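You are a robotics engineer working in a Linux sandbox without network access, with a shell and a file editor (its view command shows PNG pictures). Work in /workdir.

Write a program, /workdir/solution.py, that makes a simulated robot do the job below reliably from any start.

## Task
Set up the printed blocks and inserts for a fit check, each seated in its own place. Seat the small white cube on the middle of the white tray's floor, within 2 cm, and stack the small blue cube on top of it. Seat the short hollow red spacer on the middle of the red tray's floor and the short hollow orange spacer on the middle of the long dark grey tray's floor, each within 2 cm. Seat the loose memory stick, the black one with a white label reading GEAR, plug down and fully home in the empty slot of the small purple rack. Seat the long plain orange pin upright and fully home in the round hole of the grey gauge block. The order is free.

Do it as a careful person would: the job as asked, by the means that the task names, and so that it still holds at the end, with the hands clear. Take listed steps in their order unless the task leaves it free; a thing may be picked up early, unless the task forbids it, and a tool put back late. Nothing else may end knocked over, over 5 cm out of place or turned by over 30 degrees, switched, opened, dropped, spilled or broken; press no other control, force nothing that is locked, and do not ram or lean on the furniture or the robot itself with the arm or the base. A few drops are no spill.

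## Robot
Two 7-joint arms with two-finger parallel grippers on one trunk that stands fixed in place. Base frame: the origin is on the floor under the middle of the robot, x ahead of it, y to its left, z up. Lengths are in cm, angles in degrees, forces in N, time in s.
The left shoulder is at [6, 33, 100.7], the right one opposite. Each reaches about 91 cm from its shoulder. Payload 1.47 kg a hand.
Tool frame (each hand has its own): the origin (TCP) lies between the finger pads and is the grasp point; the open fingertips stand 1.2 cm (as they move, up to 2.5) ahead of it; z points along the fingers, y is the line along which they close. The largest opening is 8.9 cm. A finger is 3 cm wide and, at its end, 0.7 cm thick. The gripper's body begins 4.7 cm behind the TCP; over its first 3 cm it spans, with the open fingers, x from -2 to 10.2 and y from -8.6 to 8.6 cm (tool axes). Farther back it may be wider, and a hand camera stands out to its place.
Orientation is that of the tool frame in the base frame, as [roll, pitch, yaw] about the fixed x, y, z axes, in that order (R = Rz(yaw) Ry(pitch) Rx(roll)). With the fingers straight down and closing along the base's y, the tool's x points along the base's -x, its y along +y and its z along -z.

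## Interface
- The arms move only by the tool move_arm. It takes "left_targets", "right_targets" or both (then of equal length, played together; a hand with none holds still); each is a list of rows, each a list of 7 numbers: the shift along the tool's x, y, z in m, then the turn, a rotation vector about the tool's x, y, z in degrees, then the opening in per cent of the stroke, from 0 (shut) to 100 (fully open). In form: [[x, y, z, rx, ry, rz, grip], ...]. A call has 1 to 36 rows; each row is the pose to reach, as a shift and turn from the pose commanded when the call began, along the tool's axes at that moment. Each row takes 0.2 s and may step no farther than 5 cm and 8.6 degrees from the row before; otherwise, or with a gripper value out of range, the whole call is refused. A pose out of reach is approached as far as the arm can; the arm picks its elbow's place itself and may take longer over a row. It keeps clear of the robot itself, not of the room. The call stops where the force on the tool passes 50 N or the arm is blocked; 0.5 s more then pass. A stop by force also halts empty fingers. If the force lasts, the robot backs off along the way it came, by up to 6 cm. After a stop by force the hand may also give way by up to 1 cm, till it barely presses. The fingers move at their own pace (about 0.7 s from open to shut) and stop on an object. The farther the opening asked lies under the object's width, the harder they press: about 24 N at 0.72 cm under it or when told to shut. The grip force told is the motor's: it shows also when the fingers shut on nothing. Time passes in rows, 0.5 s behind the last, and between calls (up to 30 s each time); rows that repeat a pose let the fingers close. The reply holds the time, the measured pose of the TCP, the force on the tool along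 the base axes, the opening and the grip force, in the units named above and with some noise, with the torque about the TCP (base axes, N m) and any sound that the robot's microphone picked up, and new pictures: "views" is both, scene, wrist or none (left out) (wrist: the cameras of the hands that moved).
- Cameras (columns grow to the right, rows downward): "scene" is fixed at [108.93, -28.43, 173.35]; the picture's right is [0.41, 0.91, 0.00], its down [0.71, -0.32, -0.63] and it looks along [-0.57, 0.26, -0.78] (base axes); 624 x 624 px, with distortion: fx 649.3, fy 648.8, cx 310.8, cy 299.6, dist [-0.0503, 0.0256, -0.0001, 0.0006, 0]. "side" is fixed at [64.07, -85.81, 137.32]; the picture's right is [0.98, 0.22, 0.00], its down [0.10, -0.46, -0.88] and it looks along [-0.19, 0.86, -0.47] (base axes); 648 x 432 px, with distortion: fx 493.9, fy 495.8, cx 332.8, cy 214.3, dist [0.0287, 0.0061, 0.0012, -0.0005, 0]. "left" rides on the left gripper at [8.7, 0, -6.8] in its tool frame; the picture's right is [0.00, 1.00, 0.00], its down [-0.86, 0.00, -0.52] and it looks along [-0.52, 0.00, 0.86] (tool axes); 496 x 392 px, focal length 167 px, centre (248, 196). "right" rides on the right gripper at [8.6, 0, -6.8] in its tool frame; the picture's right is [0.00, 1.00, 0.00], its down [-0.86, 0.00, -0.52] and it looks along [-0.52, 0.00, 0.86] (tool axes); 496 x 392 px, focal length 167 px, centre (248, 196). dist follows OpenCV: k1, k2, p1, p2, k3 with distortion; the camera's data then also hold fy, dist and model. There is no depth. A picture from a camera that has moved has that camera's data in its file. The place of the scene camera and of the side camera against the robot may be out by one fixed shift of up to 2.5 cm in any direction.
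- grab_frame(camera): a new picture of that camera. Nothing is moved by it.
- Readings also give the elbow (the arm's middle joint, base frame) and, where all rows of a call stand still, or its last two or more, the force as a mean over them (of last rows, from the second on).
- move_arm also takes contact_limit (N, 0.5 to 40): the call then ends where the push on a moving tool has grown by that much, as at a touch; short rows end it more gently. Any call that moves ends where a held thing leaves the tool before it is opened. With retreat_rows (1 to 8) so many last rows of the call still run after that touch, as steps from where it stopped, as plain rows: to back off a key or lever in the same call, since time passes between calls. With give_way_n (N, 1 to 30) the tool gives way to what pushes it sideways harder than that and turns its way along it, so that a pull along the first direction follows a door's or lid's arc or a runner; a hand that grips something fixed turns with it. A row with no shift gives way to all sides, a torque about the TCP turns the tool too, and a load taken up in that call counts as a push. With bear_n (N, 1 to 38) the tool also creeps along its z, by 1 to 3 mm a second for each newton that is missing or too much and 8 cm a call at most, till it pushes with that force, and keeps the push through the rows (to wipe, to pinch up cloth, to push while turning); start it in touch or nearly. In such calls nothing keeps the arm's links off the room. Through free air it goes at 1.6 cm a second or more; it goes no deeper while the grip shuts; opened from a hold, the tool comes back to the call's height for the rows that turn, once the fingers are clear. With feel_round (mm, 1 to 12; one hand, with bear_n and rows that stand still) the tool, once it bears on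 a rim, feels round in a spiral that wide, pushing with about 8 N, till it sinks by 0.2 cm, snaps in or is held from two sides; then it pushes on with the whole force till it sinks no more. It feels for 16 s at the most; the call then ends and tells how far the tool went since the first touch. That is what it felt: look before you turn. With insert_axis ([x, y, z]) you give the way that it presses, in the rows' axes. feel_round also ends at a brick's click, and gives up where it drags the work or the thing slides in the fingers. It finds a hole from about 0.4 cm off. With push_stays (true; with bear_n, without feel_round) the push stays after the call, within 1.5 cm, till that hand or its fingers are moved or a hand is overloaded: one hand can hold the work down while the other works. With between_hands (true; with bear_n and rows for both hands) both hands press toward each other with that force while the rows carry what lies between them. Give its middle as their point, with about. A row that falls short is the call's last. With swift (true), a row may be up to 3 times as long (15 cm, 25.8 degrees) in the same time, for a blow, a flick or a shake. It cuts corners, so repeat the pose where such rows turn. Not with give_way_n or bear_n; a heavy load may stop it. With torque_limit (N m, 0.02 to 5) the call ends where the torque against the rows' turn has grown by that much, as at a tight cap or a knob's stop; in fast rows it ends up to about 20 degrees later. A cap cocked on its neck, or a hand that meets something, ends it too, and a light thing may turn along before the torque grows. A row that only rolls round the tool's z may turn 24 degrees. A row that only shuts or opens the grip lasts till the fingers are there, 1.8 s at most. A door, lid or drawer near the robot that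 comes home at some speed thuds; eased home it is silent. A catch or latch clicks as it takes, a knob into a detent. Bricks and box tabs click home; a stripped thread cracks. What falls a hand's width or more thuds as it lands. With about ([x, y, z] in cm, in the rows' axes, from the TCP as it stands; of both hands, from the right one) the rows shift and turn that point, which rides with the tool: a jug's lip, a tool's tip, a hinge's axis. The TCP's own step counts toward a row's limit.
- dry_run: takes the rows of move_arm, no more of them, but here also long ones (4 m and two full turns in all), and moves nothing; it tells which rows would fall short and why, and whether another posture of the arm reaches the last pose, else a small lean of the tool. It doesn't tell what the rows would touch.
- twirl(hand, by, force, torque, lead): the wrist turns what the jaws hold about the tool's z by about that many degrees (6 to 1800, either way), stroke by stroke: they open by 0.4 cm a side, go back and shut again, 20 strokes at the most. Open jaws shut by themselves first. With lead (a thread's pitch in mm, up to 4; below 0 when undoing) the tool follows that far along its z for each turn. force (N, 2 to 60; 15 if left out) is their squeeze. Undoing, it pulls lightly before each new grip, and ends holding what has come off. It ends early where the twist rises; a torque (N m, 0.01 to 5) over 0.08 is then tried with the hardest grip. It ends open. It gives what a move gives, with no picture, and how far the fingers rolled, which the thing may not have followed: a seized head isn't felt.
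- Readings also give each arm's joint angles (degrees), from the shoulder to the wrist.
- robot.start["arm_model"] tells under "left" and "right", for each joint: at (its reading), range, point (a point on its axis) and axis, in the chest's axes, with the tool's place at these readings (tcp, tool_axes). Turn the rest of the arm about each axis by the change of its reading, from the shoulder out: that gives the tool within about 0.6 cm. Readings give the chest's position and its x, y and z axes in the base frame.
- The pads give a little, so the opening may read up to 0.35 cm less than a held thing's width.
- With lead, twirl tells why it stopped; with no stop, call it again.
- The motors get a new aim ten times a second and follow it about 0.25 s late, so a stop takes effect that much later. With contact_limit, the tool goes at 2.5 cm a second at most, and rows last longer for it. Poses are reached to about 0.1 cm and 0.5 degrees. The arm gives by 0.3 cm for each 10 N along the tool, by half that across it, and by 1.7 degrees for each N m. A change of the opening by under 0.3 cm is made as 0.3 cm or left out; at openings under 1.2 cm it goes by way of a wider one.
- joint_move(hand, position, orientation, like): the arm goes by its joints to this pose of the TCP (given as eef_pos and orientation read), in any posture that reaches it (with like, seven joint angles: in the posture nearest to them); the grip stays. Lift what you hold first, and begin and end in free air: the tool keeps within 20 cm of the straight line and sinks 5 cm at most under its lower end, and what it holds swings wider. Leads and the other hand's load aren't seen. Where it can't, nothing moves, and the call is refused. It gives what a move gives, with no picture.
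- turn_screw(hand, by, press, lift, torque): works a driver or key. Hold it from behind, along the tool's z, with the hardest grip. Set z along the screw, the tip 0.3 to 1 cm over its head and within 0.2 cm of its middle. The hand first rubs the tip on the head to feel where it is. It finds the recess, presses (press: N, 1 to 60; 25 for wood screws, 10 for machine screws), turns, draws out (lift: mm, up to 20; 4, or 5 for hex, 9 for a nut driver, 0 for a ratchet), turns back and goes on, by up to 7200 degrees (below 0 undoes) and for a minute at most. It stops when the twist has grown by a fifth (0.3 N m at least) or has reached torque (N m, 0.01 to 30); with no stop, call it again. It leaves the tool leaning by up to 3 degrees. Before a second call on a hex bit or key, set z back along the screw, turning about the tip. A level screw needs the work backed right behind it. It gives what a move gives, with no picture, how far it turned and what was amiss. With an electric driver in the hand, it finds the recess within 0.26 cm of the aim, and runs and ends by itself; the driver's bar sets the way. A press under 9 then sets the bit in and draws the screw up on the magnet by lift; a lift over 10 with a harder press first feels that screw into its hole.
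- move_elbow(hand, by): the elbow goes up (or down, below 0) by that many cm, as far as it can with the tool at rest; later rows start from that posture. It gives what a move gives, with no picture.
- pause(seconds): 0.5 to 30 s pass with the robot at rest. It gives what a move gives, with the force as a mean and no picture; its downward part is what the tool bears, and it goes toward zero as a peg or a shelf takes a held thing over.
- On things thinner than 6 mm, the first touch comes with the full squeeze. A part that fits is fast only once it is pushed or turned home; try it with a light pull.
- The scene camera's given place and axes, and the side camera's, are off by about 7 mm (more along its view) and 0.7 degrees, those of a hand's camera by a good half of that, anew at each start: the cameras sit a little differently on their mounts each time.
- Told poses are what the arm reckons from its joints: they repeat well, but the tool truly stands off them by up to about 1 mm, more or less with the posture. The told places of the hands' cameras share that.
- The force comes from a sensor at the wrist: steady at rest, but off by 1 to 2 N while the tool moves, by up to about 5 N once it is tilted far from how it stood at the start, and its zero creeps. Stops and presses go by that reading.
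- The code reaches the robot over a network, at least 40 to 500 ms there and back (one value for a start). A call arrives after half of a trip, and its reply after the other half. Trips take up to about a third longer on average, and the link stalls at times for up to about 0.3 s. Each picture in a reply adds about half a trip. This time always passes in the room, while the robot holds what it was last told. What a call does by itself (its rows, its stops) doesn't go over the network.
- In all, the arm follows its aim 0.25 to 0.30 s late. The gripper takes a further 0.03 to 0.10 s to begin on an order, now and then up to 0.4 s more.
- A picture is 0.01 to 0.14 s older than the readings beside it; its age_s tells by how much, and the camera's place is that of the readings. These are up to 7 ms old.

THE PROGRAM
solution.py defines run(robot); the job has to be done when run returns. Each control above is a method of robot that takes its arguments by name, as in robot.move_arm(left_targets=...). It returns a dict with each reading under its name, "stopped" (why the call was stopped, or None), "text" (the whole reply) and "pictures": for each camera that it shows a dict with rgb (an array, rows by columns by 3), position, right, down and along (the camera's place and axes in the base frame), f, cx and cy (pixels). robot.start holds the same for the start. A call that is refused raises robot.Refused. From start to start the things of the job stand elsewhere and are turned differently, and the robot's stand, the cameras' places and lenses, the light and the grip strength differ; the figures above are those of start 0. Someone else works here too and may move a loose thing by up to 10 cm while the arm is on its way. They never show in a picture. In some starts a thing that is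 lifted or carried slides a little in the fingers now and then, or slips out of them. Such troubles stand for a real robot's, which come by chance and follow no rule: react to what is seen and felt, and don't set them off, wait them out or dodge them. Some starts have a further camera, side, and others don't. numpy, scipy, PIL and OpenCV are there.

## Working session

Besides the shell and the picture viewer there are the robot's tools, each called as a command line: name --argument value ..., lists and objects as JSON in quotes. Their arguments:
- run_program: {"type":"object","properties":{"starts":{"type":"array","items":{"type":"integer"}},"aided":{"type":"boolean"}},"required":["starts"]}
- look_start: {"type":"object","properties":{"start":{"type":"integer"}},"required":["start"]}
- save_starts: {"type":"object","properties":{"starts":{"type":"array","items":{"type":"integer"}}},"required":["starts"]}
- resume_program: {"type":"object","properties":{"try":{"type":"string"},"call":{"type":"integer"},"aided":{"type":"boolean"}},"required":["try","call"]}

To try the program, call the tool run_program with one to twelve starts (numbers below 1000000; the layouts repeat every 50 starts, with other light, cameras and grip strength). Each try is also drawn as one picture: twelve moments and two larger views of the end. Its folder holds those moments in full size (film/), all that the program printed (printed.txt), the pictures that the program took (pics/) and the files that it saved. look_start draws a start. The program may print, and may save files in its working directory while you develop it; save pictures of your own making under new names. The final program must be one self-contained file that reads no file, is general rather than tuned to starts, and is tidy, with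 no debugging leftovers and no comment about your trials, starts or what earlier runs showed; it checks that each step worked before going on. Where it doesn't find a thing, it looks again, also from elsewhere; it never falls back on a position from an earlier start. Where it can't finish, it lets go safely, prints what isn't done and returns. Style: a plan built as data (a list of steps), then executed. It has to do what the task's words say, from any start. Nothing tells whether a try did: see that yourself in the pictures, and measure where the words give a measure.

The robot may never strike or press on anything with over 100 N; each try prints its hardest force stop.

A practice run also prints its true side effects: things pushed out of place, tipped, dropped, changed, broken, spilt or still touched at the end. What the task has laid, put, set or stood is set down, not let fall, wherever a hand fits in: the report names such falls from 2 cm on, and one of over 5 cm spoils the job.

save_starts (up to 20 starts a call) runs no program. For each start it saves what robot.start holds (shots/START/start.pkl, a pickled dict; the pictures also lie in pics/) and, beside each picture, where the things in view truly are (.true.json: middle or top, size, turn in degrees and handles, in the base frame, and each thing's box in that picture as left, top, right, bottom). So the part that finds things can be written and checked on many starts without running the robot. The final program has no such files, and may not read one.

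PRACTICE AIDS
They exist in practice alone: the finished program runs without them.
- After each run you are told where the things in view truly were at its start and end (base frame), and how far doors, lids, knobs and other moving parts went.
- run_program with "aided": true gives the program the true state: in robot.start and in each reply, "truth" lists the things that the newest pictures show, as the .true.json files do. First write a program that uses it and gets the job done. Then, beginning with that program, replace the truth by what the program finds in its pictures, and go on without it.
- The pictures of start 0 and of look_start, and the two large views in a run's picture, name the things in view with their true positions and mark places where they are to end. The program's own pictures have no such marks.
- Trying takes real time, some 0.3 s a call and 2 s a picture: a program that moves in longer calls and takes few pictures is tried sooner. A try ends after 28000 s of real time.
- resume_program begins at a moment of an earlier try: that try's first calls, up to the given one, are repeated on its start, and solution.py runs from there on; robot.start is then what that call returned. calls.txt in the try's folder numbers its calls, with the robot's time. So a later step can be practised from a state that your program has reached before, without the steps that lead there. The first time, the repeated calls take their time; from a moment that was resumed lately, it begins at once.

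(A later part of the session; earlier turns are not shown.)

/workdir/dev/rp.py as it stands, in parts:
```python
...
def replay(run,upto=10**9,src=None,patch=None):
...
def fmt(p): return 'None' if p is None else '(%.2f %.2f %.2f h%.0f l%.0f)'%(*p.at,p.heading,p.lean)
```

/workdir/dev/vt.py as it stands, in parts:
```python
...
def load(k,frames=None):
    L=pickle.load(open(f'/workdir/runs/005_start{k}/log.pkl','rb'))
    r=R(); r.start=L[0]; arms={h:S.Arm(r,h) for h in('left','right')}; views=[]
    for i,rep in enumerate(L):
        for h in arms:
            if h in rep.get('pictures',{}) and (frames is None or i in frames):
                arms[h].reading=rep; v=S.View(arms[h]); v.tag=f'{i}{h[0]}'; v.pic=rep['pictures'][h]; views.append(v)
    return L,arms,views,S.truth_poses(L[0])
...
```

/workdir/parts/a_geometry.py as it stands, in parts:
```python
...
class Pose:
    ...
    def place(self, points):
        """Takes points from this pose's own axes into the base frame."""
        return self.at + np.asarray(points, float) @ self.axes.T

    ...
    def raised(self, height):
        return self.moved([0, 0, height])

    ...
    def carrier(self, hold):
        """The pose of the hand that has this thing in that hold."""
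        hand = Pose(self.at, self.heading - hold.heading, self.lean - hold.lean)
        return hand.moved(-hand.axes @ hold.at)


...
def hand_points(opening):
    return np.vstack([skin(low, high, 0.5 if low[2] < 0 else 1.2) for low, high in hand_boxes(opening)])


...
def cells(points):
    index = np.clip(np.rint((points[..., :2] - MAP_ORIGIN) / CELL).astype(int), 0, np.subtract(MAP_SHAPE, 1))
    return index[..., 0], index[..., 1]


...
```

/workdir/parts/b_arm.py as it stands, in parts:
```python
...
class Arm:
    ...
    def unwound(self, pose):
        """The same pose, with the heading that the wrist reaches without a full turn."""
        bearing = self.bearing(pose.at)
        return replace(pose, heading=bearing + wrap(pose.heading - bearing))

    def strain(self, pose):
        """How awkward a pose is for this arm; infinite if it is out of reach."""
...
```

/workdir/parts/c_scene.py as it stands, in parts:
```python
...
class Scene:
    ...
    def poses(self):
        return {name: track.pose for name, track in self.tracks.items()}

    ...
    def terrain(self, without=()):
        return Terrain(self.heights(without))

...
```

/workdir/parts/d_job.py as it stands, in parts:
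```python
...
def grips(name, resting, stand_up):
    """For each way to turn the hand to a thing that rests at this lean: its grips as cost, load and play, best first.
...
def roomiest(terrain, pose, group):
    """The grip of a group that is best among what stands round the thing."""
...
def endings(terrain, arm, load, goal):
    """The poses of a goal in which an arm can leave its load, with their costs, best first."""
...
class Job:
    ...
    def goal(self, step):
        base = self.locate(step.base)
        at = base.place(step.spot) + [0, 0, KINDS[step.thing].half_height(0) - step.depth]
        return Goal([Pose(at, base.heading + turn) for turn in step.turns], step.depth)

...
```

run_program --starts '[105,106,107,108,109]' --aided true

```text
start 105: the program ran to its end; ended at 328 s after 185 calls; force stops 0; side effects: none; picture: runs/014_start105/film.png
truly, at the start (base frame, cm): printed test cube middle [41.8, 12.0, 91.0], turned 155.0 degrees; finished parts tray top [57.4, -11.0, 90.3], turned -90.0 degrees; printed test cube middle [45.4, -30.5, 91.0], turned 71.0 degrees; printed spacer middle [36.1, -33.3, 91.0], turned -160.0 degrees; scrap tray top [65.1, -32.6, 90.3], turned 169.0 degrees; printed spacer middle [31.9, -22.4, 91.0], turned 89.0 degrees; small prints tray top [42.9, 43.7, 90.3], turned 108.0 degrees; memory stick middle [44.1, 2.0, 93.9], turned -90.0 degrees; left rack slot top [45.0, -18.3, 90.4], turned -90.0 degrees; printed test pin middle [33.8, 5.7, 93.0], turned -115.0 degrees; gauge bore top [45.0, 3.0, 90.5], turned -90.0 degrees; memory stick middle [45.0, -21.7, 93.0], turned -90.0 degrees; stick rack middle [45.0, -20.0, 90.7], turned -90.0 degrees; bore gauge middle [45.0, 3.0,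 91.7], turned -90.0 degrees; finished parts tray middle [57.4, -11.0, 91.5], turned -90.0 degrees; printer purge button middle [71.9, 16.5, 105.2], slid to -0.0 (shut 0.0, open 0.2)
truly, at the end (base frame, cm): printed test cube middle [41.8, 12.0, 91.0], turned 155.0 degrees; finished parts tray top [57.4, -11.0, 90.3], turned -90.0 degrees; printed test cube middle [45.4, -30.5, 91.0], turned 71.0 degrees; printed spacer middle [65.0, -32.6, 91.4], turned -180.0 degrees; scrap tray top [65.1, -32.6, 90.3], turned 169.0 degrees; printed spacer middle [31.9, -22.4, 91.0], turned 89.0 degrees; small prints tray top [42.9, 43.7, 90.3], turned 108.0 degrees; memory stick middle [45.0, -18.3, 93.0], turned 91.0 degrees; left rack slot top [45.0, -18.3, 90.4], turned -90.0 degrees; printed test pin middle [45.1, 3.1, 93.5], turned 20.0 degrees; gauge bore top [45.2, 3.1, 90.5], turned -90.0 degrees; small prints tray middle [42.9, 43.7, 91.2], turned 108.0 degrees; memory stick middle [45.0, -21.7, 93.0], turned -90.0 degrees
truly, parts that move: printer purge button slides from 0 (shut) to 2 (open) mm: -0 at the start, -0 to -0 on the way, -0 at the end; printer print button slides from 0 (shut) to 2 (open) mm: -0 at the start, -0 to -0 on the way, -0 at the end; printer heat button slides from 0 (shut) to 2 (open) mm: -0 at the start, -0 to -0 on the way, -0 at the end; dryer start button slides from 0 (shut) to 2 (open) mm: -0 at the start, -0 to -0 on the way, -0 at the end; printer stop button slides from 0 (shut) to 2 (open) mm: -0 at the start, -0 to -0 on the way, -0 at the end; printer power switch turns from -12 (shut) to 12 (open) degrees: 12 at the start, 12 to 12 on the way, 12 at the end
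red spacer: test drop
stick: test drop
pin: test drop
Everything is seated.

start 106: the program ran to its end; ended at 1079 s after 428 calls; force stops 0; side effects: none; picture: runs/014_start106/film.png
truly, at the start (base frame, cm): printed test cube middle [46.7, 4.2, 91.0], turned 93.0 degrees; finished parts tray top [73.0, -8.5, 90.3], turned -90.0 degrees; printed test cube middle [59.7, -9.7, 91.0], turned 147.0 degrees; printed spacer middle [54.6, -33.1, 91.0], turned 72.0 degrees; scrap tray top [61.9, -46.6, 90.3], turned -95.0 degrees; printed spacer middle [51.8, -28.2, 91.0], turned -136.0 degrees; small prints tray top [63.3, 30.1, 90.3], turned -142.0 degrees; memory stick middle [54.1, 2.0, 93.9], turned -90.0 degrees; left rack slot top [55.0, -18.3, 90.4], turned -90.0 degrees; printed test pin middle [65.2, 9.3, 93.0], turned 154.0 degrees; gauge bore top [55.0, 3.0, 90.5], turned -90.0 degrees; memory stick middle [55.0, -21.7, 93.0], turned -90.0 degrees; stick rack middle [55.0, -20.0, 90.7], turned -90.0 degrees; bore gauge middle [55.0, 3.0, 91.7], turned -90.0 degrees; scrap tray middle [61.9, -46.6, 91.7], turned -95.0 degrees; small prints tray middle [63.3, 30.1, 91.2], turned -142.0 degrees
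truly, at the end (base frame, cm): printed test cube middle [46.7, 4.2, 91.0], turned 93.0 degrees; finished parts tray top [73.0, -8.5, 90.3], turned -90.0 degrees; printed test cube middle [59.7, -9.7, 91.0], turned 147.0 degrees; printed spacer middle [61.9, -46.6, 91.4], turned 18.0 degrees; scrap tray top [61.9, -46.6, 90.3], turned -95.0 degrees; printed spacer middle [51.8, -28.2, 91.0], turned -136.0 degrees; small prints tray top [63.3, 30.1, 90.3], turned -142.0 degrees; memory stick middle [54.5, -12.1, 90.9], turned 74.0 degrees; left rack slot top [55.0, -18.3, 90.4], turned -90.0 degrees; printed test pin middle [54.9, 3.0, 93.5], turned 48.0 degrees; gauge bore top [54.9, 3.0, 90.5], turned -90.0 degrees
truly, parts that move: dryer start button slides from 0 (shut) to 2 (open) mm: -0 at the start, -0 to -0 on the way, -0 at the end; printer stop button slides from 0 (shut) to 2 (open) mm: -0 at the start, -0 to -0 on the way, -0 at the end; printer bed out button slides from 0 (shut) to 2 (open) mm: -0 at the start, -0 to -0 on the way, -0 at the end; printer load button slides from 0 (shut) to 2 (open) mm: -0 at the start, -0 to -0 on the way, -0 at the end; printer home button slides from 0 (shut) to 2 (open) mm: -0 at the start, -0 to -0 on the way, -0 at the end; printer print button slides from 0 (shut) to 2 (open) mm: -0 at the start, -0 to -0 on the way, -0 at the end; printer power switch turns from -12 (shut) to 12 (open) degrees: 12 at the start, 12 to 12 on the way, 12 at the end; cable chain slides from 0 (shut) to 52 (open) mm: 0 at the start, 0 to 0 on the way, 0 at the end
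red spacer: test drop
stick: test drop
stick: the stick is nowhere to be seen
pin: test drop
stick: the stick is nowhere to be seen
stick: the stick is nowhere to be seen
Not done: stick.

start 107: the program ran to its end; ended at 391 s after 212 calls; force stops 0; side effects: spacer tipped; picture: runs/014_start107/film.png
truly, at the start (base frame, cm): printed test cube middle [36.8, 15.3, 91.0], turned 16.0 degrees; finished parts tray top [69.2, -1.0, 90.3], turned 101.0 degrees; printed test cube middle [49.5, -1.0, 91.0], turned -112.0 degrees; printed spacer middle [44.0, -35.9, 91.0], turned -99.0 degrees; scrap tray top [64.3, -26.2, 90.3], turned 68.0 degrees; printed spacer middle [38.1, -14.4, 91.0], turned -117.0 degrees; small prints tray top [48.8, 34.7, 90.3], turned 30.0 degrees; memory stick middle [49.1, 7.0, 93.9], turned -90.0 degrees; left rack slot top [50.0, -13.3, 90.4], turned -90.0 degrees; printed test pin middle [47.2, 15.8, 93.0], turned 159.0 degrees; gauge bore top [50.0, 8.0, 90.5], turned -90.0 degrees; bore gauge middle [50.0, 8.0, 91.7], turned -90.0 degrees; memory stick middle [50.0, -16.7, 93.0], turned -90.0 degrees; stick rack middle [50.0, -15.0, 90.7], turned -90.0 degrees; small prints tray middle [48.8, 34.7, 91.2], turned 30.0 degrees; printer purge button middle [76.9, 21.5, 105.2], slid to -0.0 (shut 0.0, open 0.2)
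truly, at the end (base frame, cm): printed test cube middle [36.8, 15.3, 91.0], turned 16.0 degrees; finished parts tray top [69.2, -1.0, 90.3], turned 101.0 degrees; printed test cube middle [49.5, -1.0, 91.0], turned -112.0 degrees; printed spacer middle [64.3, -26.1, 91.4], turned 136.0 degrees; scrap tray top [64.3, -26.2, 90.3], turned 68.0 degrees; printed spacer middle [38.1, -14.4, 91.0], turned -117.0 degrees; small prints tray top [48.8, 34.7, 90.3], turned 30.0 degrees; memory stick middle [50.0, -13.3, 93.0], turned 91.0 degrees; left rack slot top [50.0, -13.3, 90.4], turned -90.0 degrees; printed test pin middle [49.9, 8.0, 93.5], turned 82.0 degrees; gauge bore top [49.9, 8.0, 90.5], turned -90.0 degrees; small prints tray middle [48.8, 34.7, 91.2], turned 30.0 degrees
truly, parts that move: printer purge button slides from 0 (shut) to 2 (open) mm: -0 at the start, -0 to -0 on the way, -0 at the end; printer print button slides from 0 (shut) to 2 (open) mm: -0 at the start, -0 to -0 on the way, -0 at the end; printer stop button slides from 0 (shut) to 2 (open) mm: -0 at the start, -0 to -0 on the way, -0 at the end; printer power switch turns from -12 (shut) to 12 (open) degrees: 12 at the start, 12 to 12 on the way, 12 at the end
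red spacer: test drop
stick: test drop
pin: test drop
Everything is seated.

start 108: the program ran to its end; ended at 374 s after 180 calls; force stops 0; side effects: spacer tipped; picture: runs/014_start108/film.png
truly, at the start (base frame, cm): printed test cube middle [42.1, 11.0, 91.0], turned 3.0 degrees; finished parts tray top [63.5, -10.7, 90.3], turned -93.0 degrees; printed test cube middle [51.2, -15.9, 91.0], turned -33.0 degrees; printed spacer middle [42.9, -32.9, 91.0], turned 65.0 degrees; scrap tray top [46.4, -47.3, 90.3], turned -32.0 degrees; printed spacer middle [35.7, -8.6, 91.0], turned -98.0 degrees; small prints tray top [47.8, 38.5, 90.3], turned -134.0 degrees; memory stick middle [44.1, 2.0, 93.9], turned -90.0 degrees; left rack slot top [45.0, -18.3, 90.4], turned -90.0 degrees; printed test pin middle [33.1, 16.8, 93.0], turned -121.0 degrees; gauge bore top [45.0, 3.0, 90.5], turned -90.0 degrees; bore gauge middle [45.0, 3.0, 91.7], turned -90.0 degrees; memory stick middle [45.0, -21.7, 93.0], turned -90.0 degrees; stick rack middle [45.0, -20.0, 90.7], turned -90.0 degrees; printer purge button middle [71.9, 16.5, 105.2], slid to -0.0 (shut 0.0, open 0.2); printer heat button middle [71.9, 19.7, 105.2], slid to -0.0 (shut 0.0, open 0.2)
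truly, at the end (base frame, cm): printed test cube middle [42.1, 11.0, 91.0], turned 3.0 degrees; finished parts tray top [63.5, -10.7, 90.3], turned -93.0 degrees; printed test cube middle [51.2, -15.9, 91.0], turned -33.0 degrees; printed spacer middle [46.3, -47.4, 91.4], turned 65.0 degrees; scrap tray top [46.4, -47.3, 90.3], turned -32.0 degrees; printed spacer middle [35.7, -8.6, 91.0], turned -98.0 degrees; small prints tray top [47.8, 38.5, 90.3], turned -134.0 degrees; memory stick middle [45.1, -18.4, 93.0], turned 90.0 degrees; left rack slot top [45.0, -18.3, 90.4], turned -90.0 degrees; printed test pin middle [45.0, 3.0, 93.5], turned 144.0 degrees; gauge bore top [45.0, 3.0, 90.5], turned -90.0 degrees; scrap tray middle [46.4, -47.3, 91.7], turned -32.0 degrees; small prints tray middle [47.8, 38.5, 91.2], turned -134.0 degrees; memory stick middle [45.0, -21.7, 93.0], turned -90.0 degrees
truly, parts that move: printer purge button slides from 0 (shut) to 2 (open) mm: -0 at the start, -0 to -0 on the way, -0 at the end; printer heat button slides from 0 (shut) to 2 (open) mm: -0 at the start, -0 to -0 on the way, -0 at the end; printer print button slides from 0 (shut) to 2 (open) mm: -0 at the start, -0 to -0 on the way, -0 at the end; printer home button slides from 0 (shut) to 2 (open) mm: -0 at the start, -0 to -0 on the way, -0 at the end; printer stop button slides from 0 (shut) to 2 (open) mm: -0 at the start, -0 to -0 on the way, -0 at the end; printer bed out button slides from 0 (shut) to 2 (open) mm: -0 at the start, -0 to -0 on the way, -0 at the end; printer power switch turns from -12 (shut) to 12 (open) degrees: 12 at the start, 12 to 12 on the way, 12 at the end; printer load button slides from 0 (shut) to 2 (open) mm: -0 at the start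, -0 to -0 on the way, -0 at the end
red spacer: test drop
stick: test drop
pin: test drop
Everything is seated.

start 109: the program ran to its end; ended at 403 s after 229 calls; force stops 0; side effects: none; picture: runs/014_start109/film.png
truly, at the start (base frame, cm): printed test cube middle [43.7, 3.5, 91.0], turned -97.0 degrees; finished parts tray top [66.9, -10.5, 90.3], turned -177.0 degrees; printed test cube middle [46.3, -10.8, 91.0], turned 176.0 degrees; printed spacer middle [47.9, -41.7, 91.0], turned -37.0 degrees; scrap tray top [64.5, -32.6, 90.3], turned -157.0 degrees; printed spacer middle [40.9, -25.7, 91.0], turned 156.0 degrees; small prints tray top [47.4, 34.2, 90.3], turned 73.0 degrees; memory stick middle [49.1, 2.0, 93.9], turned -90.0 degrees; left rack slot top [50.0, -18.3, 90.4], turned -90.0 degrees; printed test pin middle [63.3, 2.6, 93.0], turned -27.0 degrees; gauge bore top [50.0, 3.0, 90.5], turned -90.0 degrees; bore gauge middle [50.0, 3.0, 91.7], turned -90.0 degrees; memory stick middle [50.0, -21.7, 93.0], turned -90.0 degrees; stick rack middle [50.0, -20.0, 90.7], turned -90.0 degrees; small prints tray middle [47.4, 34.2, 91.2], turned 73.0 degrees; printer purge button middle [76.9, 16.5, 105.2], slid to -0.0 (shut 0.0, open 0.2)
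truly, at the end (base frame, cm): printed test cube middle [43.7, 3.5, 91.0], turned -97.0 degrees; finished parts tray top [66.9, -10.5, 90.3], turned -177.0 degrees; printed test cube middle [46.3, -10.8, 91.0], turned 176.0 degrees; printed spacer middle [64.3, -32.7, 91.4], turned 63.0 degrees; scrap tray top [64.5, -32.6, 90.3], turned -157.0 degrees; printed spacer middle [40.9, -25.7, 91.0], turned 156.0 degrees; small prints tray top [47.4, 34.2, 90.3], turned 73.0 degrees; memory stick middle [49.9, -18.5, 93.0], turned 89.0 degrees; left rack slot top [50.0, -18.4, 90.4], turned -89.0 degrees; printed test pin middle [50.0, 3.1, 93.5], turned -101.0 degrees; gauge bore top [50.0, 3.1, 90.5], turned -91.0 degrees; small prints tray middle [47.4, 34.2, 91.2], turned 73.0 degrees
truly, parts that move: printer purge button slides from 0 (shut) to 2 (open) mm: -0 at the start, -0 to -0 on the way, -0 at the end; printer print button slides from 0 (shut) to 2 (open) mm: -0 at the start, -0 to -0 on the way, -0 at the end; printer home button slides from 0 (shut) to 2 (open) mm: -0 at the start, -0 to -0 on the way, -0 at the end; printer stop button slides from 0 (shut) to 2 (open) mm: -0 at the start, -0 to -0 on the way, -0 at the end; printer bed out button slides from 0 (shut) to 2 (open) mm: -0 at the start, -0 to -0 on the way, -0 at the end; printer heat button slides from 0 (shut) to 2 (open) mm: -0 at the start, -0 to -0 on the way, -0 at the end; printer load button slides from 0 (shut) to 2 (open) mm: -0 at the start, -0 to -0 on the way, -0 at the end; printer power switch turns from -12 (shut) to 12 (open) degrees: 12 at the start, 12 to 12 on the way, 12 at the end
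red spacer: test drop
stick: no grip on the stick suits where it is now
stick: test drop
pin: test drop
Everything is seated.
```

```bash
cd /workdir && for s in 105 107 109; do echo "== $s"; cut -c1-150 runs/014_start$s/trace.txt | grep -v "^[0-9]* lower" | head -70; done
```

```text
== 105
13 discover bench 89.95 white tray:0.90 red tray:0.81 dark tray:0.79 gauge:0.58 rack:0.63
20 discover bench 89.95 pin:0.82 stick:0.62 white cube:0.59 blue cube:0.64 red spacer:0.84 orange spacer:0.77
24 check red spacer 0.83/0.83 (36.12 -33.34 90.94 h-40 l0) n=5
29 take red spacer right (35.81 -33.97 93.16 h65 l30) hold (-0.50 0.00 -2.27 h0 l-30) play 1.1
32 DROP red spacer (42.16 -33.14 94.33 h50 l-55)
36 MISHAP bring test drop
43 check red tray 0.92/0.92 (65.10 -32.55 91.73 h79 l0) n=7
49 find red spacer 0.87 (42.15 -33.80 90.98 h9 l0) n=2
53 check red spacer 0.84/0.84 (42.15 -33.81 90.97 h9 l0) n=3
58 take red spacer right (41.61 -34.25 93.19 h39 l30) hold (-0.50 0.00 -2.27 h0 l-30) play 1.1
61 check red tray 0.85/0.85 (65.10 -32.56 91.71 h79 l0) n=8
63 bring (65.10 -32.56 91.31 h394 l0) hand (64.52 -32.96 93.53 h34 l30) bench 89.96
68 check red spacer 0.81/0.79 (65.00 -32.67 91.31 h394 l0) n=1
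72 check stick 0.83/0.83 (44.08 2.02 93.88 h1 l90) n=8
78 take stick right (41.77 2.00 96.34 h1 l55) hold (-0.69 0.00 -3.30 h0 l35) play 1.1
80 DROP stick (44.53 -11.58 97.16 h0 l30)
84 MISHAP bring test drop
91 check rack 0.71/0.71 (44.98 -20.00 90.67 h0 l0) n=7
97 find stick 0.30 None n=0
100 find stick 0.70 (32.77 -13.22 90.37 h165 l90) n=2
104 check stick 0.51/0.51 (32.78 -13.20 90.36 h165 l90) n=3
110 take stick right (34.98 -13.80 92.91 h165 l50) hold (-0.49 0.00 -3.39 h0 l40) play 1.1
113 check rack 0.69/0.69 (44.99 -19.99 90.64 h0 l0) n=8
115 bring (44.98 -18.29 92.94 h0 l0) hand (47.54 -18.28 95.21 h0 l-40) bench 89.94
122 check stick 0.79/0.68 (45.04 -18.24 92.93 h1 l0) n=1
127 check pin 0.80/0.81 (33.75 5.72 92.93 h17 l0) n=7
132 take pin left (33.48 5.96 96.23 h-43 l15) hold (-0.50 0.00 -3.28 h0 l-15) play 1.1
135 DROP pin (33.80 5.71 94.46 h-43 l30)
139 MISHAP bring test drop
146 check gauge 0.63/0.66 (44.95 3.00 91.68 h0 l0) n=9
152 find pin 0.76 (32.09 8.15 91.13 h129 l90) n=2
157 check pin 0.85/0.85 (32.11 8.13 91.12 h129 l90) n=3
163 take pin right (34.22 5.55 92.94 h129 l45) hold (1.06 0.00 -3.65 h0 l45) play 1.1
167 check gauge 0.62/0.61 (44.97 3.01 91.67 h0 l0) n=10
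169 bring (44.97 3.01 93.42 h315 l0) hand (46.27 1.72 96.75 h-45 l-45) bench 89.92
176 check pin 0.81/0.59 (45.21 3.06 93.42 h325 l0) n=1
179 check pin 0.79/0.62 (45.19 3.09 93.42 h325 l0) n=2
179 check gauge 0.62/0.63 (44.99 3.02 91.67 h0 l0) n=11
182 check stick 0.63/0.54 (45.02 -18.25 92.92 h1 l0) n=2
182 check rack 0.63/0.63 (45.00 -20.00 90.62 h0 l0) n=9
185 check red spacer 0.84/0.80 (65.03 -32.67 91.27 h396 l0) n=2
185 check red tray 0.92/0.92 (65.11 -32.59 91.67 h79 l0) n=9
186 cpu 33
== 107
13 discover bench 90.05 white tray:0.81 red tray:0.85 dark tray:0.77 gauge:0.66 rack:0.66
20 discover bench 90.03 pin:0.79 stick:0.65 white cube:0.61 blue cube:0.66 red spacer:0.84 orange spacer:0.80
24 check red spacer 0.81/0.81 (43.95 -35.94 91.03 h-14 l0) n=6
29 take red spacer right (43.35 -36.29 93.24 h31 l30) hold (-0.50 0.00 -2.27 h0 l-30) play 1.1
32 DROP red spacer (49.18 -33.38 93.40 h28 l-55)
36 MISHAP bring test drop
43 check red tray 0.92/0.92 (64.22 -26.22 91.78 h158 l0) n=7
49 find red spacer 0.73 (50.73 -34.04 91.23 h185 l90) n=2
53 check red spacer 0.73/0.77 (50.73 -34.05 91.22 h185 l90) n=3
59 take red spacer right (48.56 -34.25 92.97 h5 l50) hold (0.06 0.00 -2.80 h0 l40) play 1.1
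62 check red tray  (64.22 -26.22 91.77 h158 l0) n=7
64 bring (64.22 -26.22 91.37 h248 l0) hand (63.57 -27.85 93.55 h-112 l-40) bench 90.02
69 check red spacer 0.87/0.86 (64.26 -26.06 91.39 h248 l0) n=1
74 check stick 0.80/0.80 (49.07 6.96 93.91 h0 l90) n=8
82 check stick 0.84/0.84 (49.07 6.97 93.90 h0 l90) n=9
88 take stick right (46.79 6.95 96.46 h0 l50) hold (-0.49 0.00 -3.39 h0 l40) play 1.1
90 DROP stick (49.12 -11.23 98.32 h154 l14)
94 MISHAP bring test drop
101 check rack 0.73/0.74 (49.93 -15.05 90.70 h0 l0) n=7
107 find stick 0.65 (50.49 -8.56 90.40 h299 l90) n=2
113 check stick 0.86/0.86 (50.48 -8.55 90.38 h298 l90) n=3
119 take stick left (49.44 -6.57 93.01 h-62 l45) hold (-0.28 0.00 -3.43 h0 l45) play 1.1
122 check rack 0.62/0.28 (49.93 -15.05 90.71 h0 l0) n=8
124 bring (49.93 -13.35 93.01 h180 l0) hand (47.30 -13.35 95.24 h-180 l-45) bench 90.01
131 check stick 0.68/0.57 (49.94 -13.39 93.01 h173 l0) n=1
135 check pin 0.84/0.84 (47.13 15.77 93.01 h15 l0) n=8
140 take pin left (46.82 15.94 96.31 h-30 l15) hold (-0.50 0.00 -3.28 h0 l-15) play 1.1
143 DROP pin (47.16 15.68 96.92 h-30 l30)
147 MISHAP bring test drop
154 check gauge 0.66/0.69 (49.95 7.94 91.76 h0 l0) n=8
160 find pin 0.77 (44.71 17.26 91.21 h148 l90) n=2
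160 route pin none
161 route pin none
162 relay pin (41.40 -5.60 91.21 h-30 l90)
165 check pin 0.81/0.82 (44.71 17.26 91.21 h148 l90) n=3
171 take pin left (44.11 17.62 93.12 h-32 l30) hold (-0.35 0.00 -2.01 h0 l60) play 1.1
176 bring (41.40 -5.60 91.21 h-30 l90) hand (40.79 -5.25 93.13 h-30 l30) bench 90.01
181 check pin 0.83/0.83 (41.39 -5.68 91.21 h-30 l90) n=1
184 check pin 0.81/0.81 (41.41 -5.67 91.21 h-30 l90) n=2
190 take pin left (38.47 -4.00 92.96 h-30 l50) hold (0.83 0.00 -3.72 h0 l40) play 1.1
193 check gauge 0.71/0.71 (49.95 7.96 91.78 h0 l0) n=9
195 bring (49.95 7.96 93.53 h255 l0) hand (49.49 6.26 96.90 h-105 l-40) bench 90.03
202 check pin 0.61/0.43 (49.80 7.79 93.52 h261 l0) n=1
205 check pin 0.84/0.64 (49.86 7.89 93.52 h269 l0) n=2
205 check gauge 0.69/0.74 (49.95 7.95 91.77 h0 l0) n=10
208 check stick 0.56/0.53 (49.78 -13.44 93.02 h167 l0) n=2
208 check rack 0.53/0.53 (49.92 -15.06 90.73 h0 l0) n=9
212 check red spacer 0.83/0.84 (64.25 -26.11 91.39 h248 l0) n=2
212 check red tray 0.93/0.93 (64.23 -26.23 91.79 h158 l0) n=8
213 cpu 33
== 109
13 discover bench 89.86 white tray:0.86 red tray:0.82 dark tray:0.82 gauge:0.70 rack:0.71
20 discover bench 89.84 pin:0.83 stick:0.58 white cube:0.71 blue cube:0.72 red spacer:0.85 orange spacer:0.84
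24 check red spacer 0.83/0.83 (47.69 -41.73 90.79 h-20 l0) n=6
29 take red spacer right (47.03 -41.49 93.01 h-20 l30) hold (-0.50 0.00 -2.27 h0 l-30) play 1.1
32 DROP red spacer (49.85 -40.01 95.72 h-21 l-55)
36 MISHAP bring test drop
43 check red tray 0.92/0.92 (64.26 -32.65 91.53 h113 l0) n=6
49 find red spacer 0.83 (54.76 -45.77 90.98 h118 l90) n=2
53 check red spacer 0.82/0.82 (54.79 -45.78 91.00 h119 l90) n=3
59 take red spacer right (53.75 -43.87 92.76 h-61 l50) hold (0.06 0.00 -2.80 h0 l40) play 1.1
62 check red tray  (64.27 -32.65 91.55 h113 l0) n=6
64 bring (64.27 -32.65 91.15 h218 l0) hand (62.89 -33.74 93.33 h-142 l-40) bench 89.80
69 check red spacer 0.82/0.82 (64.48 -32.27 91.18 h210 l0) n=1
80 check stick 0.86/0.86 (49.05 1.97 93.74 h-0 l90) n=8
87 route stick none
87 MISHAP perform no grip on the stick suits where it is now
90 check stick 0.73/0.73 (49.07 1.97 93.74 h0 l90) n=9
93 check rack 0.48/0.48 (49.85 -20.05 90.53 h0 l0) n=7
98 check stick 0.80/0.80 (49.06 1.96 93.75 h0 l90) n=10
104 take stick right (46.75 1.96 96.10 h0 l60) hold (-0.88 0.00 -3.18 h0 l30) play 1.1
106 DROP stick (49.55 -14.49 98.12 h0 l17)
110 MISHAP bring test drop
117 check rack 0.74/0.74 (49.85 -20.05 90.54 h0 l0) n=8
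123 find stick 0.70 (47.02 -14.48 90.25 h-0 l90) n=2
128 check stick 0.84/0.84 (47.04 -14.45 90.31 h-0 l90) n=3
134 take stick left (44.76 -14.44 92.86 h-0 l50) hold (-0.49 0.00 -3.39 h0 l40) play 0.3
138 check rack 0.57/0.33 (49.84 -20.03 90.72 h-0 l0) n=9
140 bring (49.84 -18.33 93.02 h180 l0) hand (47.28 -18.33 95.30 h-180 l-40) bench 90.02
147 check stick 0.77/0.65 (49.94 -18.49 93.02 h173 l0) n=1
152 check pin 0.86/0.87 (63.20 2.58 93.03 h1 l0) n=7
157 take pin left (62.89 2.75 96.34 h-29 l15) hold (-0.50 0.00 -3.28 h0 l-15) play 1.1
160 DROP pin (61.85 2.79 94.63 h-29 l30)
164 MISHAP bring test drop
171 check gauge 0.72/0.71 (49.90 2.98 91.78 h0 l0) n=8
177 find pin 0.79 (60.17 4.47 91.24 h137 l90) n=2
177 route pin none
178 route pin none
179 relay pin (58.40 12.40 91.24 h-30 l90)
182 check pin 0.87/0.87 (60.18 4.48 91.23 h137 l90) n=3
188 take pin left (59.66 4.95 93.15 h-43 l30) hold (-0.35 0.00 -2.01 h0 l60) play 0.7
193 bring (58.40 12.40 91.24 h-30 l90) hand (57.79 12.75 93.15 h-30 l30) bench 90.03
198 check pin 0.86/0.86 (58.49 12.50 91.23 h-30 l90) n=1
201 check pin 0.83/0.83 (58.48 12.50 91.23 h-30 l90) n=2
207 take pin left (55.55 14.19 92.98 h-30 l50) hold (0.83 0.00 -3.72 h0 l40) play 1.1
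210 check gauge 0.72/0.73 (49.91 2.99 91.80 h-0 l0) n=9
212 bring (49.91 2.99 93.55 h240 l0) hand (49.03 1.47 96.93 h-120 l-40) bench 90.05
219 check pin 0.48/0.37 (49.93 3.09 93.55 h254 l0) n=1
222 check pin 0.85/0.64 (49.91 3.09 93.55 h253 l0) n=2
222 check gauge 0.69/0.44 (49.90 2.99 91.80 h-0 l0) n=10
225 check stick 0.63/0.55 (49.79 -18.50 93.05 h170 l0) n=2
225 check rack 0.55/0.55 (49.84 -20.03 90.76 h0 l0) n=10
229 check red spacer 0.83/0.86 (64.11 -32.70 91.43 h220 l0) n=2
229 check red tray 0.90/0.90 (64.28 -32.61 91.83 h113 l0) n=7
230 cpu 34
```

```bash
cd /workdir && python3 - <<'EOF'
import pickle
L=pickle.load(open('runs/014_start109/log.pkl','rb'))
for i in range(69,106):
    n,kw,r=L[i]
    if isinstance(r,Exception): print(i,n,r); continue
    if n=='dry_run': print(i,n,list(kw)[0],len(list(kw.values())[0]),r['text'][:330].replace('\n',' | '))
    else:
        h='left' if 'left_targets' in kw or kw.get('hand')=='left' else 'right'
        print(i,n,h,r[h+'_eef_pos'],r[h+'_orientation'],r[h+'_joint angles'],r['stopped'])
EOF
```

```text
69 move_arm right [27.05, -52.1, 119.9] [179.9, -10.0, 0.3] [-134.4, 63.7, 148.9, 108.7, -36.5, 116.0, 7.3] None
70 dry_run left_targets 26 left hand would fall short: row 25, 26 (row 25: joint 7 at its end (1 is at the shoulder); short by 0.1 cm and 22.0 degrees; another posture of the arm reaches the last pose)
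71 dry_run left_targets 26 left hand would fall short: row 25, 26 (row 25: the arm would meet the robot's body; short by 0.1 cm and 23.0 degrees; another posture of the arm reaches the last pose)
72 dry_run left_targets 26 left hand would fall short: row 25, 26 (row 25: joint 7 at its end (1 is at the shoulder); short by 0.1 cm and 22.0 degrees; another posture of the arm reaches the last pose)
73 dry_run right_targets 26 every row is in reach
74 dry_run left_targets 26 left hand would fall short: row 25, 26 (row 25: joint 7 at its end (1 is at the shoulder); short by 0.1 cm and 22.0 degrees; another posture of the arm reaches the last pose)
75 dry_run left_targets 26 left hand would fall short: row 25, 26 (row 25: the arm would meet the robot's body; short by 0.1 cm and 23.0 degrees; another posture of the arm reaches the last pose)
76 dry_run left_targets 26 left hand would fall short: row 25, 26 (row 25: joint 7 at its end (1 is at the shoulder); short by 0.1 cm and 22.0 degrees; another posture of the arm reaches the last pose)
77 dry_run right_targets 26 every row is in reach
78 move_arm right [46.88, 2.03, 103.42] [-179.9, -49.8, -0.1] [-98.9, 7.3, 151.3, 126.6, -65.7, 45.0, 95.0] None
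79 move_arm right [46.88, 1.98, 103.41] [-179.9, -49.8, -0.1] [-99.0, 7.4, 151.3, 126.7, -65.7, 45.0, 94.9] None
80 dry_run right_targets 18 right hand would fall short: row 17, 18 (row 17: joint 3, 7 at its end (1 is at the shoulder); short by 0.5 cm and 74.0 degrees; another posture of the arm reaches the last pose)
81 dry_run right_targets 18 right hand would fall short: row 17, 18 (row 17: joint 3, 7 at its end (1 is at the shoulder); short by 0.5 cm and 69.0 degrees; another posture of the arm reaches the last pose)
82 dry_run right_targets 18 right hand would fall short: row 17, 18 (row 17: joint 2, 7 at its end (1 is at the shoulder); short by 0.4 cm and 72.0 degrees; another posture of the arm reaches the last pose)
83 move_arm right [26.76, -52.0, 119.73] [-179.8, -10.4, -0.1] [-117.4, 73.1, 153.1, 107.3, -44.2, 127.0, 20.2] None
84 dry_run left_targets 26 left hand would fall short: row 25, 26 (row 25: joint 7 at its end (1 is at the shoulder); short by 0.1 cm and 22.0 degrees; another posture of the arm reaches the last pose)
85 dry_run left_targets 26 left hand would fall short: row 25, 26 (row 25: the arm would meet the robot's body; short by 0.1 cm and 23.0 degrees; another posture of the arm reaches the last pose)
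86 dry_run left_targets 26 left hand would fall short: row 25, 26 (row 25: joint 7 at its end (1 is at the shoulder); short by 0.1 cm and 22.0 degrees; another posture of the arm reaches the last pose)
87 dry_run left_targets 10 every row is in reach
88 move_arm left [46.74, 11.01, 102.55] [-179.9, -29.8, -35.8] [9.8, -23.2, 16.4, 140.3, 19.8, 33.8, -22.9] None
89 move_arm left [46.74, 10.99, 102.53] [180.0, -29.9, -35.7] [9.8, -23.1, 16.5, 140.3, 19.8, 33.7, -22.8] None
90 dry_run left_targets 10 every row is in reach
91 move_arm left [49.89, -10.72, 102.57] [180.0, -29.9, -50.5] [15.8, 8.8, 29.8, 109.6, -2.2, 33.1, -4.8] None
92 move_arm left [49.89, -10.69, 102.61] [180.0, -29.9, -50.5] [15.7, 8.7, 29.8, 109.6, -2.2, 33.0, -4.9] None
93 move_arm left [26.92, 52.03, 119.68] [179.7, -10.1, -0.1] [-9.6, -41.8, -20.2, 112.9, -8.7, 97.9, -28.0] None
94 dry_run right_targets 23 every row is in reach
95 dry_run right_targets 23 every row is in reach
96 move_arm right [46.79, 1.96, 102.87] [179.6, -59.7, 0.2] [-95.9, 7.1, 150.7, 130.3, -81.9, 48.3, 110.1] None
97 move_arm right [46.81, 1.93, 102.89] [179.7, -59.8, 0.2] [-95.9, 7.1, 150.7, 130.3, -81.9, 48.3, 110.1] None
98 dry_run right_targets 15 every row is in reach
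99 move_arm right [46.8, 1.92, 102.88] [179.6, -59.8, 0.7] [-95.9, 7.4, 150.6, 130.5, -82.3, 47.8, 110.0] None
100 move_arm right [46.71, 2.02, 96.03] [-179.5, -60.0, -0.5] [-94.0, -0.8, 147.1, 132.9, -89.4, 43.5, 123.5] stopped in row 29 (right hand): the force on the tool changed by as much as was asked; the commanded pose now lies on the row's line, as far along as the tool got
101 move_arm right [46.82, 1.97, 96.24] [-179.4, -60.0, -0.1] [-94.1, -0.3, 146.8, 133.0, -89.9, 43.0, 123.2] None
102 move_arm right [46.82, 1.97, 96.23] [179.7, -59.8, 0.7] [-94.0, -0.4, 146.8, 132.9, -89.3, 43.1, 122.3] None
103 move_arm right [46.79, 1.94, 97.53] [-179.4, -60.0, -0.1] [-93.4, 1.5, 146.5, 132.8, -88.6, 44.0, 120.7] None
104 dry_run right_targets 11 every row is in reach
105 move_arm right [51.11, -14.48, 101.02] [-180.0, 12.9, 0.2] [-110.1, -21.7, 119.5, 92.0, 20.7, 90.4, 6.6] None
```

```bash
cd /workdir && ls runs/014_start109 | head; cat dev/rp.py; cat dev/judge.py
```

```text
calls.txt
film
film.png
log.pkl
pics
printed.txt
solution.py
trace.txt
"""replay(run_dir, upto, src=None) -> (module, job): runs the run's own program on its log until call `upto` has been answered and the next is asked."""
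import sys,pickle,types,numpy as np,cv2
np.set_printoptions(precision=2,suppress=True,linewidth=220)
class Stop(BaseException): pass
class Refused(Exception): pass
class Fake:
    Refused=Refused
    def __init__(s,log,upto): s.log=log; s.start=log[0][2]; s.i=1; s.upto=upto
    def __getattr__(s,n):
        def g(**kw):
            if s.i>=min(s.upto+1,len(s.log)): raise Stop()
            name,_,r=s.log[s.i]
            if name!=n: print('diverged at',s.i,name,n); raise Stop()
            s.i+=1
            if isinstance(r,Exception): raise Refused(str(r))
            return r
        return g
def module(src):
    S=types.ModuleType('S'); sys.modules['S']=S
    code=open(src).read().split('# ---- development wrapper')[0]
    open('/tmp/S.py','w').write(code); exec(compile(code,'/tmp/S.py','exec'),S.__dict__); return S
def replay(run,upto=10**9,src=None,patch=None):
    S=module(src or run+'/solution.py'); log=pickle.load(open(run+'/log.pkl','rb'))
    fake=Fake(log,upto); jobs=[]; init=S.Job.__init__
    def i2(self,robot): jobs.append(self); init(self,robot)
    S.Job.__init__=i2; S.VIEWS=[]; vinit=S.View.__init__
    def v2(self,arm,*a,**k): vinit(self,arm,*a,**k); self.call=fake.i-1; self.raw=arm.reading['pictures'][arm.hand]['rgb']; S.VIEWS.append(self)
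    S.View.__init__=v2; S.fake=fake
    if patch: patch(S)
    try: S.run(fake)
    except Stop: pass
    except Exception as e: print('replay ended by',repr(e))
    return S,jobs[0],log
def draw(S,view,poses,names=None,sc=3,others=None):
    im=cv2.resize(np.ascontiguousarray(view.raw[:,:,::-1]).astype(np.uint8),None,fx=sc,fy=sc,interpolation=cv2.INTER_CUBIC)
    for n,p in poses.items():
        if names and n not in names: continue
        sg=view.sight(n,p,others if others is not None else poses,1.5)
        if not sg: continue
        px=view.project(p.place(sg.points))
        for q,a in zip(px,sg.agreement(p)): cv2.circle(im,tuple(np.int32(np.rint(((q+0.5)*sc-0.5)*16))),18,(0,int(255*a),int(255*(1-a))),-1,cv2.LINE_AA,4)
    return im
def crop(im,view,at,half,sc):
    u,v=np.int32((view.project(np.array(at))+0.5)*sc); im=cv2.copyMakeBorder(im,2000,2000,2000,2000,0)
    u=np.clip(u,-1000,im.shape[1]-3000);v=np.clip(v,-1000,im.shape[0]-3000)
    return im[v+2000-half:v+2000+half,u+2000-half:u+2000+half].copy()
def fmt(p): return 'None' if p is None else '(%.2f %.2f %.2f h%.0f l%.0f)'%(*p.at,p.heading,p.lean)
"""judge.py runs... : mishaps and oddities per run"""
import sys,re
for d in sys.argv[1:]:
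    T=open(d+'/trace.txt').read().splitlines()
    odd=[l[:120] for l in T if re.search('DROP|MISHAP|REFUSED|Traceback|Error|none|relay|blocker|hold_seen| find |None n=0',l)]
    print('==',d,T[-1],'taps',sum(' lower ' in l for l in T)); print('\n'.join('   '+l for l in odd[:24]),'...%d more'%(len(odd)-24) if len(odd)>24 else '') if odd else 0
```

```bash
cd /workdir && sed -i "s|code=open(src).read().split('# ---- development wrapper')\[0\]|full=open(src).read(); code=full.split('# ---- development wrapper')[0]\n    if '# ---- practice' in full: code+='\\\\ndef _note(*a): pass\\\\ndef _fmt(p): pass\\\\n# ---- practice'+full.split('# ---- practice')[1]|" dev/rp.py && sed -n 17,24p dev/rp.py && cat > /tmp/t.py <<'EOF'
import sys; sys.path.insert(0,'dev')
from rp import *
S,job,log=replay('runs/014_start109',79)
sc=job.scene; step=[s for s in S.PLAN if s.thing=='stick'][0]; goal=job.goal(step); start=sc.poses['stick']
T=sc.terrain(['stick'])
print(fmt(start),sc.bench)
for g in S.grips('stick',90,True):
    t,load,play=S.roomiest(T,start,g); print(t,play,load and fmt(load.hold))
    load=g[0][1]
    for arm in job.arms:
        pick=arm.unwound(start.carrier(load.hold)); print('  ',arm.hand,arm.strain(pick),arm.strain(pick.raised(7)),[(round(c,2),e.heading) for c,e in S.endings(T,arm,load,goal)])
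    for p in goal.poses:
        pts=p.carrier(load.hold).place(S.hand_points(2.4)); d=pts[:,2]-T.widened[-1][S.cells(pts)]; print('    end',p.heading,d.min(),pts[d.argmin()])
    pts=start.carrier(load.hold).place(S.hand_points(2.4)); d=pts[:,2]-T.widened[-1][S.cells(pts)]; print('    pick',d.min(),pts[d.argmin()])
EOF
python3 /tmp/t.py
```

```text
        return g
def module(src):
    S=types.ModuleType('S'); sys.modules['S']=S
    full=open(src).read(); code=full.split('# ---- development wrapper')[0]
    if '# ---- practice' in full: code+='\ndef _note(*a): pass\ndef _fmt(p): pass\n# ---- practice'+full.split('# ---- practice')[1]
    open('/tmp/S.py','w').write(code); exec(compile(code,'/tmp/S.py','exec'),S.__dict__); return S
def replay(run,upto=10**9,src=None,patch=None):
    S=module(src or run+'/solution.py'); log=pickle.load(open(run+'/log.pkl','rb'))
red spacer: test drop
(49.05 1.97 93.74 h-0 l90) 89.83861618507707
0.7545454545454545 1.1 (-0.28 0.00 -3.43 h0 l45)
   left 0.2813756240017812 0.2813756240017812 [(np.float64(6.39), np.float64(179.93657772147586))]
   right 0.3373924698505384 0.3373924698505384 [(np.float64(8.47), np.float64(179.93657772147586))]
    end -0.06342227852414456 -2.36776618536976 [ 64.84 -18.97  90.47]
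    end 179.93657772147586 0.63223381463024 [ 34.84 -16.54  90.47]
    pick 0.20000391276296625 [47.53  3.17 93.54]
0.7545454545454545 1.1 (-0.49 0.00 -3.39 h0 l40)
   left 0.28189621024488515 0.28189621024488515 [(np.float64(6.39), np.float64(179.93657772147586))]
   right 0.33797906883183937 0.33797906883183937 [(np.float64(8.25), np.float64(179.93657772147586))]
    end -0.06342227852414456 -1.220913589160233 [ 65.12 -18.97  91.62]
    end 179.93657772147586 1.3213930465609707 [ 48.12 -19.55  92.56]
    pick 0.20000391276295204 [47.73  3.17 93.54]
0.7545454545454545 1.1 (-0.69 0.00 -3.30 h0 l35)
   left 0.2821931076873956 0.2821931076873956 [(np.float64(6.39), np.float64(179.93657772147586))]
   right 0.338313561047437 0.338313561047437 [(np.float64(8.25), np.float64(179.93657772147586))]
    end -0.06342227852414456 -0.0693354597774487 [ 65.28 -18.97  92.77]
    end 179.93657772147586 1.286787459893219 [ 47.99 -19.55  92.53]
    pick 0.20000391276295204 [47.93  3.17 93.54]
0.7545454545454545 1.1 (-0.88 0.00 -3.18 h0 l30)
   left 0.2822630937349302 0.2822630937349302 []
   right 0.33839240348520133 0.33839240348520133 []
    end -0.06342227852414456 -0.5741646816047137 [ 50.28 -20.56  94.86]
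    end 179.93657772147586 -0.5741646816047137 [ 49.38 -20.55  94.86]
    pick 0.20000391276295204 [48.16  3.17 93.54]
```

```bash
cd /workdir && python3 - <<'EOF'
import pickle,glob,numpy as np
np.set_printoptions(precision=0,suppress=True,linewidth=200)
first=True
for d in sorted(glob.glob('runs/01[1-4]*')):
    L=pickle.load(open(d+'/log.pkl','rb'))
    if first: print(L[0][2]['arm_model']['left']['range'],L[0][2]['arm_model']['right']['range']); first=False
    out=[]
    for h in('left','right'):
        P=[(i,r[h+'_joint angles']) for i,(n,kw,r) in enumerate(L) if isinstance(r,dict) and h+'_eef_pos' in r and abs(abs(r[h+'_eef_pos'][1])-52)<1.5 and abs(r[h+'_eef_pos'][2]-120)<1 and r[h+'_eef_pos'][0]<30]
        allj=np.array([r[h+'_joint angles'] for n,kw,r in L if isinstance(r,dict) and h+'_eef_pos' in r])
        out.append('%s start %s park %s flipped %.2f'%(h[0],np.array(L[0][2][h+'_joint angles'])[:3],np.array(P[0][1]) if P else None,np.mean(abs(allj[:,2])>100)))
    print(d[5:],*out,'jm',sum(n=='joint_move' for n,_,_ in L))
EOF
```

```text
[[-175.0, 175.0], [-116.0, 118.0], [-175.0, 175.0], [-3.0, 181.0], [-175.0, 175.0], [-95.0, 178.0], [-175.0, 175.0]] [[-175.0, 175.0], [-116.0, 118.0], [-175.0, 175.0], [-3.0, 181.0], [-175.0, 175.0], [-95.0, 178.0], [-175.0, 175.0]]
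011_start57 l start [ 63. -25. -23.] park [ -1. -43. -24. 112. -13.  99. -23.] flipped 0.00 r start [ 68. -20. -27.] park [  2. -45. -25. 112. -14. 100. -21.] flipped 0.00 jm 0
011_start59 l start [ 50. -18. -13.] park [-11. -41. -20. 112.  -8.  98. -28.] flipped 0.24 r start [ 67. -44. -25.] park [  2. -45. -25. 112. -15. 100. -20.] flipped 0.00 jm 1
011_start60 l start [ 42. -11.  -4.] park [-127.   68.  150.  108.  -40.  121.   13.] flipped 0.62 r start [ 67. -29. -26.] park [  2. -45. -25. 112. -14. 100. -21.] flipped 0.00 jm 0
011_start61 l start [37. -9. -1.] park [-20. -39. -15. 112.  -4.  98. -33.] flipped 0.00 r start [ 67. -28. -25.] park [  1. -45. -24. 112. -13.  99. -22.] flipped 0.00 jm 1
012_start64 l start [ 40. -14.   4.] park [-18. -40. -16. 112.  -5.  98. -32.] flipped 0.01 r start [ 64. -38. -25.] park [ -4. -43. -22. 112. -11.  99. -25.] flipped 0.01 jm 3
012_start65 l start [ 54. -27. -18.] park [ -6. -42. -22. 112. -10.  98. -26.] flipped 0.00 r start [ 42. -14.   2.] park [-16. -40. -17. 112.  -6.  98. -31.] flipped 0.10 jm 2
012_start66 l start [ 57. -28. -20.] park [ 12. -48. -28. 112. -19. 102. -16.] flipped 0.00 r start [ 53. -16. -14.] park [ -8. -42. -21. 113. -10.  98. -26.] flipped 0.00 jm 0
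012_start67 l start [ 64. -21. -24.] park [ -1. -44. -23. 112. -13. 100. -23.] flipped 0.00 r start [ 66. -27. -25.] park [  2. -45. -25. 112. -14. 100. -21.] flipped 0.00 jm 1
012_start68 l start [ 62. -27. -23.] park [  0. -44. -24. 112. -14. 100. -22.] flipped 0.00 r start [ 62. -28. -23.] park [ -2. -43. -23. 112. -13. 100. -23.] flipped 0.00 jm 0
012_start69 l start [ 47. -14.  -9.] park [-15. -41. -18. 113.  -6.  97. -31.] flipped 0.24 r start [ 70. -29. -27.] park [  3. -45. -25. 112. -15. 100. -20.] flipped 0.00 jm 3
013_start105 l start [35. -5.  4.] park [-19. -40. -16. 113.  -5.  97. -32.] flipped 0.00 r start [ 68. -38. -27.] park [-33. -38.  -8. 113.   1.  97. -40.] flipped 0.00 jm 0
013_start106 l start [ 34. -12.   2.] park [-20. -39. -15. 113.  -4.  97. -34.] flipped 0.00 r start [ 91. -44. -47.] park [-51. -37.   1. 112.   9.  98. -49.] flipped 0.00 jm 0
013_start107 l start [ 52. -19. -14.] park [ -8. -42. -21. 113. -10.  98. -27.] flipped 0.00 r start [ 57. -16. -19.] park [-10. -42. -20. 113.  -8.  98. -28.] flipped 0.05 jm 2
013_start64 l start [ 40. -14.   4.] park [-19. -40. -16. 113.  -5.  97. -33.] flipped 0.00 r start [ 64. -38. -25.] park [ -9. -42. -20. 112.  -9.  98. -27.] flipped 0.00 jm 2
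014_start105 l start [35. -5.  4.] park [-19. -40. -16. 113.  -4.  97. -33.] flipped 0.00 r start [ 68. -38. -27.] park [ 48. -65. -31. 108. -38. 118.   9.] flipped 0.11 jm 0
014_start106 l start [ 34. -12.   2.] park [-21. -39. -15. 113.  -4.  97. -34.] flipped 0.00 r start [ 91. -44. -47.] park [  87.   43. -159.  111.   25.  105.  -69.] flipped 0.77 jm 0
014_start107 l start [ 52. -19. -14.] park [ -8. -42. -21. 112. -10.  99. -27.] flipped 0.00 r start [ 57. -16. -19.] park [-51. -37.   1. 112.   9.  98. -49.] flipped 0.10 jm 1
014_start108 l start [ 42. -12.  -5.] park [-13. -41. -18. 113.  -7.  98. -30.] flipped 0.00 r start [ 70. -37. -26.] park [-131.   66.  150.  108.  -38.  118.   10.] flipped 0.28 jm 0
014_start109 l start [ 41. -11.  -4.] park [-15. -41. -17. 113.  -6.  98. -31.] flipped 0.02 r start [ 66. -27. -25.] park [-134.   64.  149.  109.  -36.  116.    7.] flipped 0.72 jm 0
```

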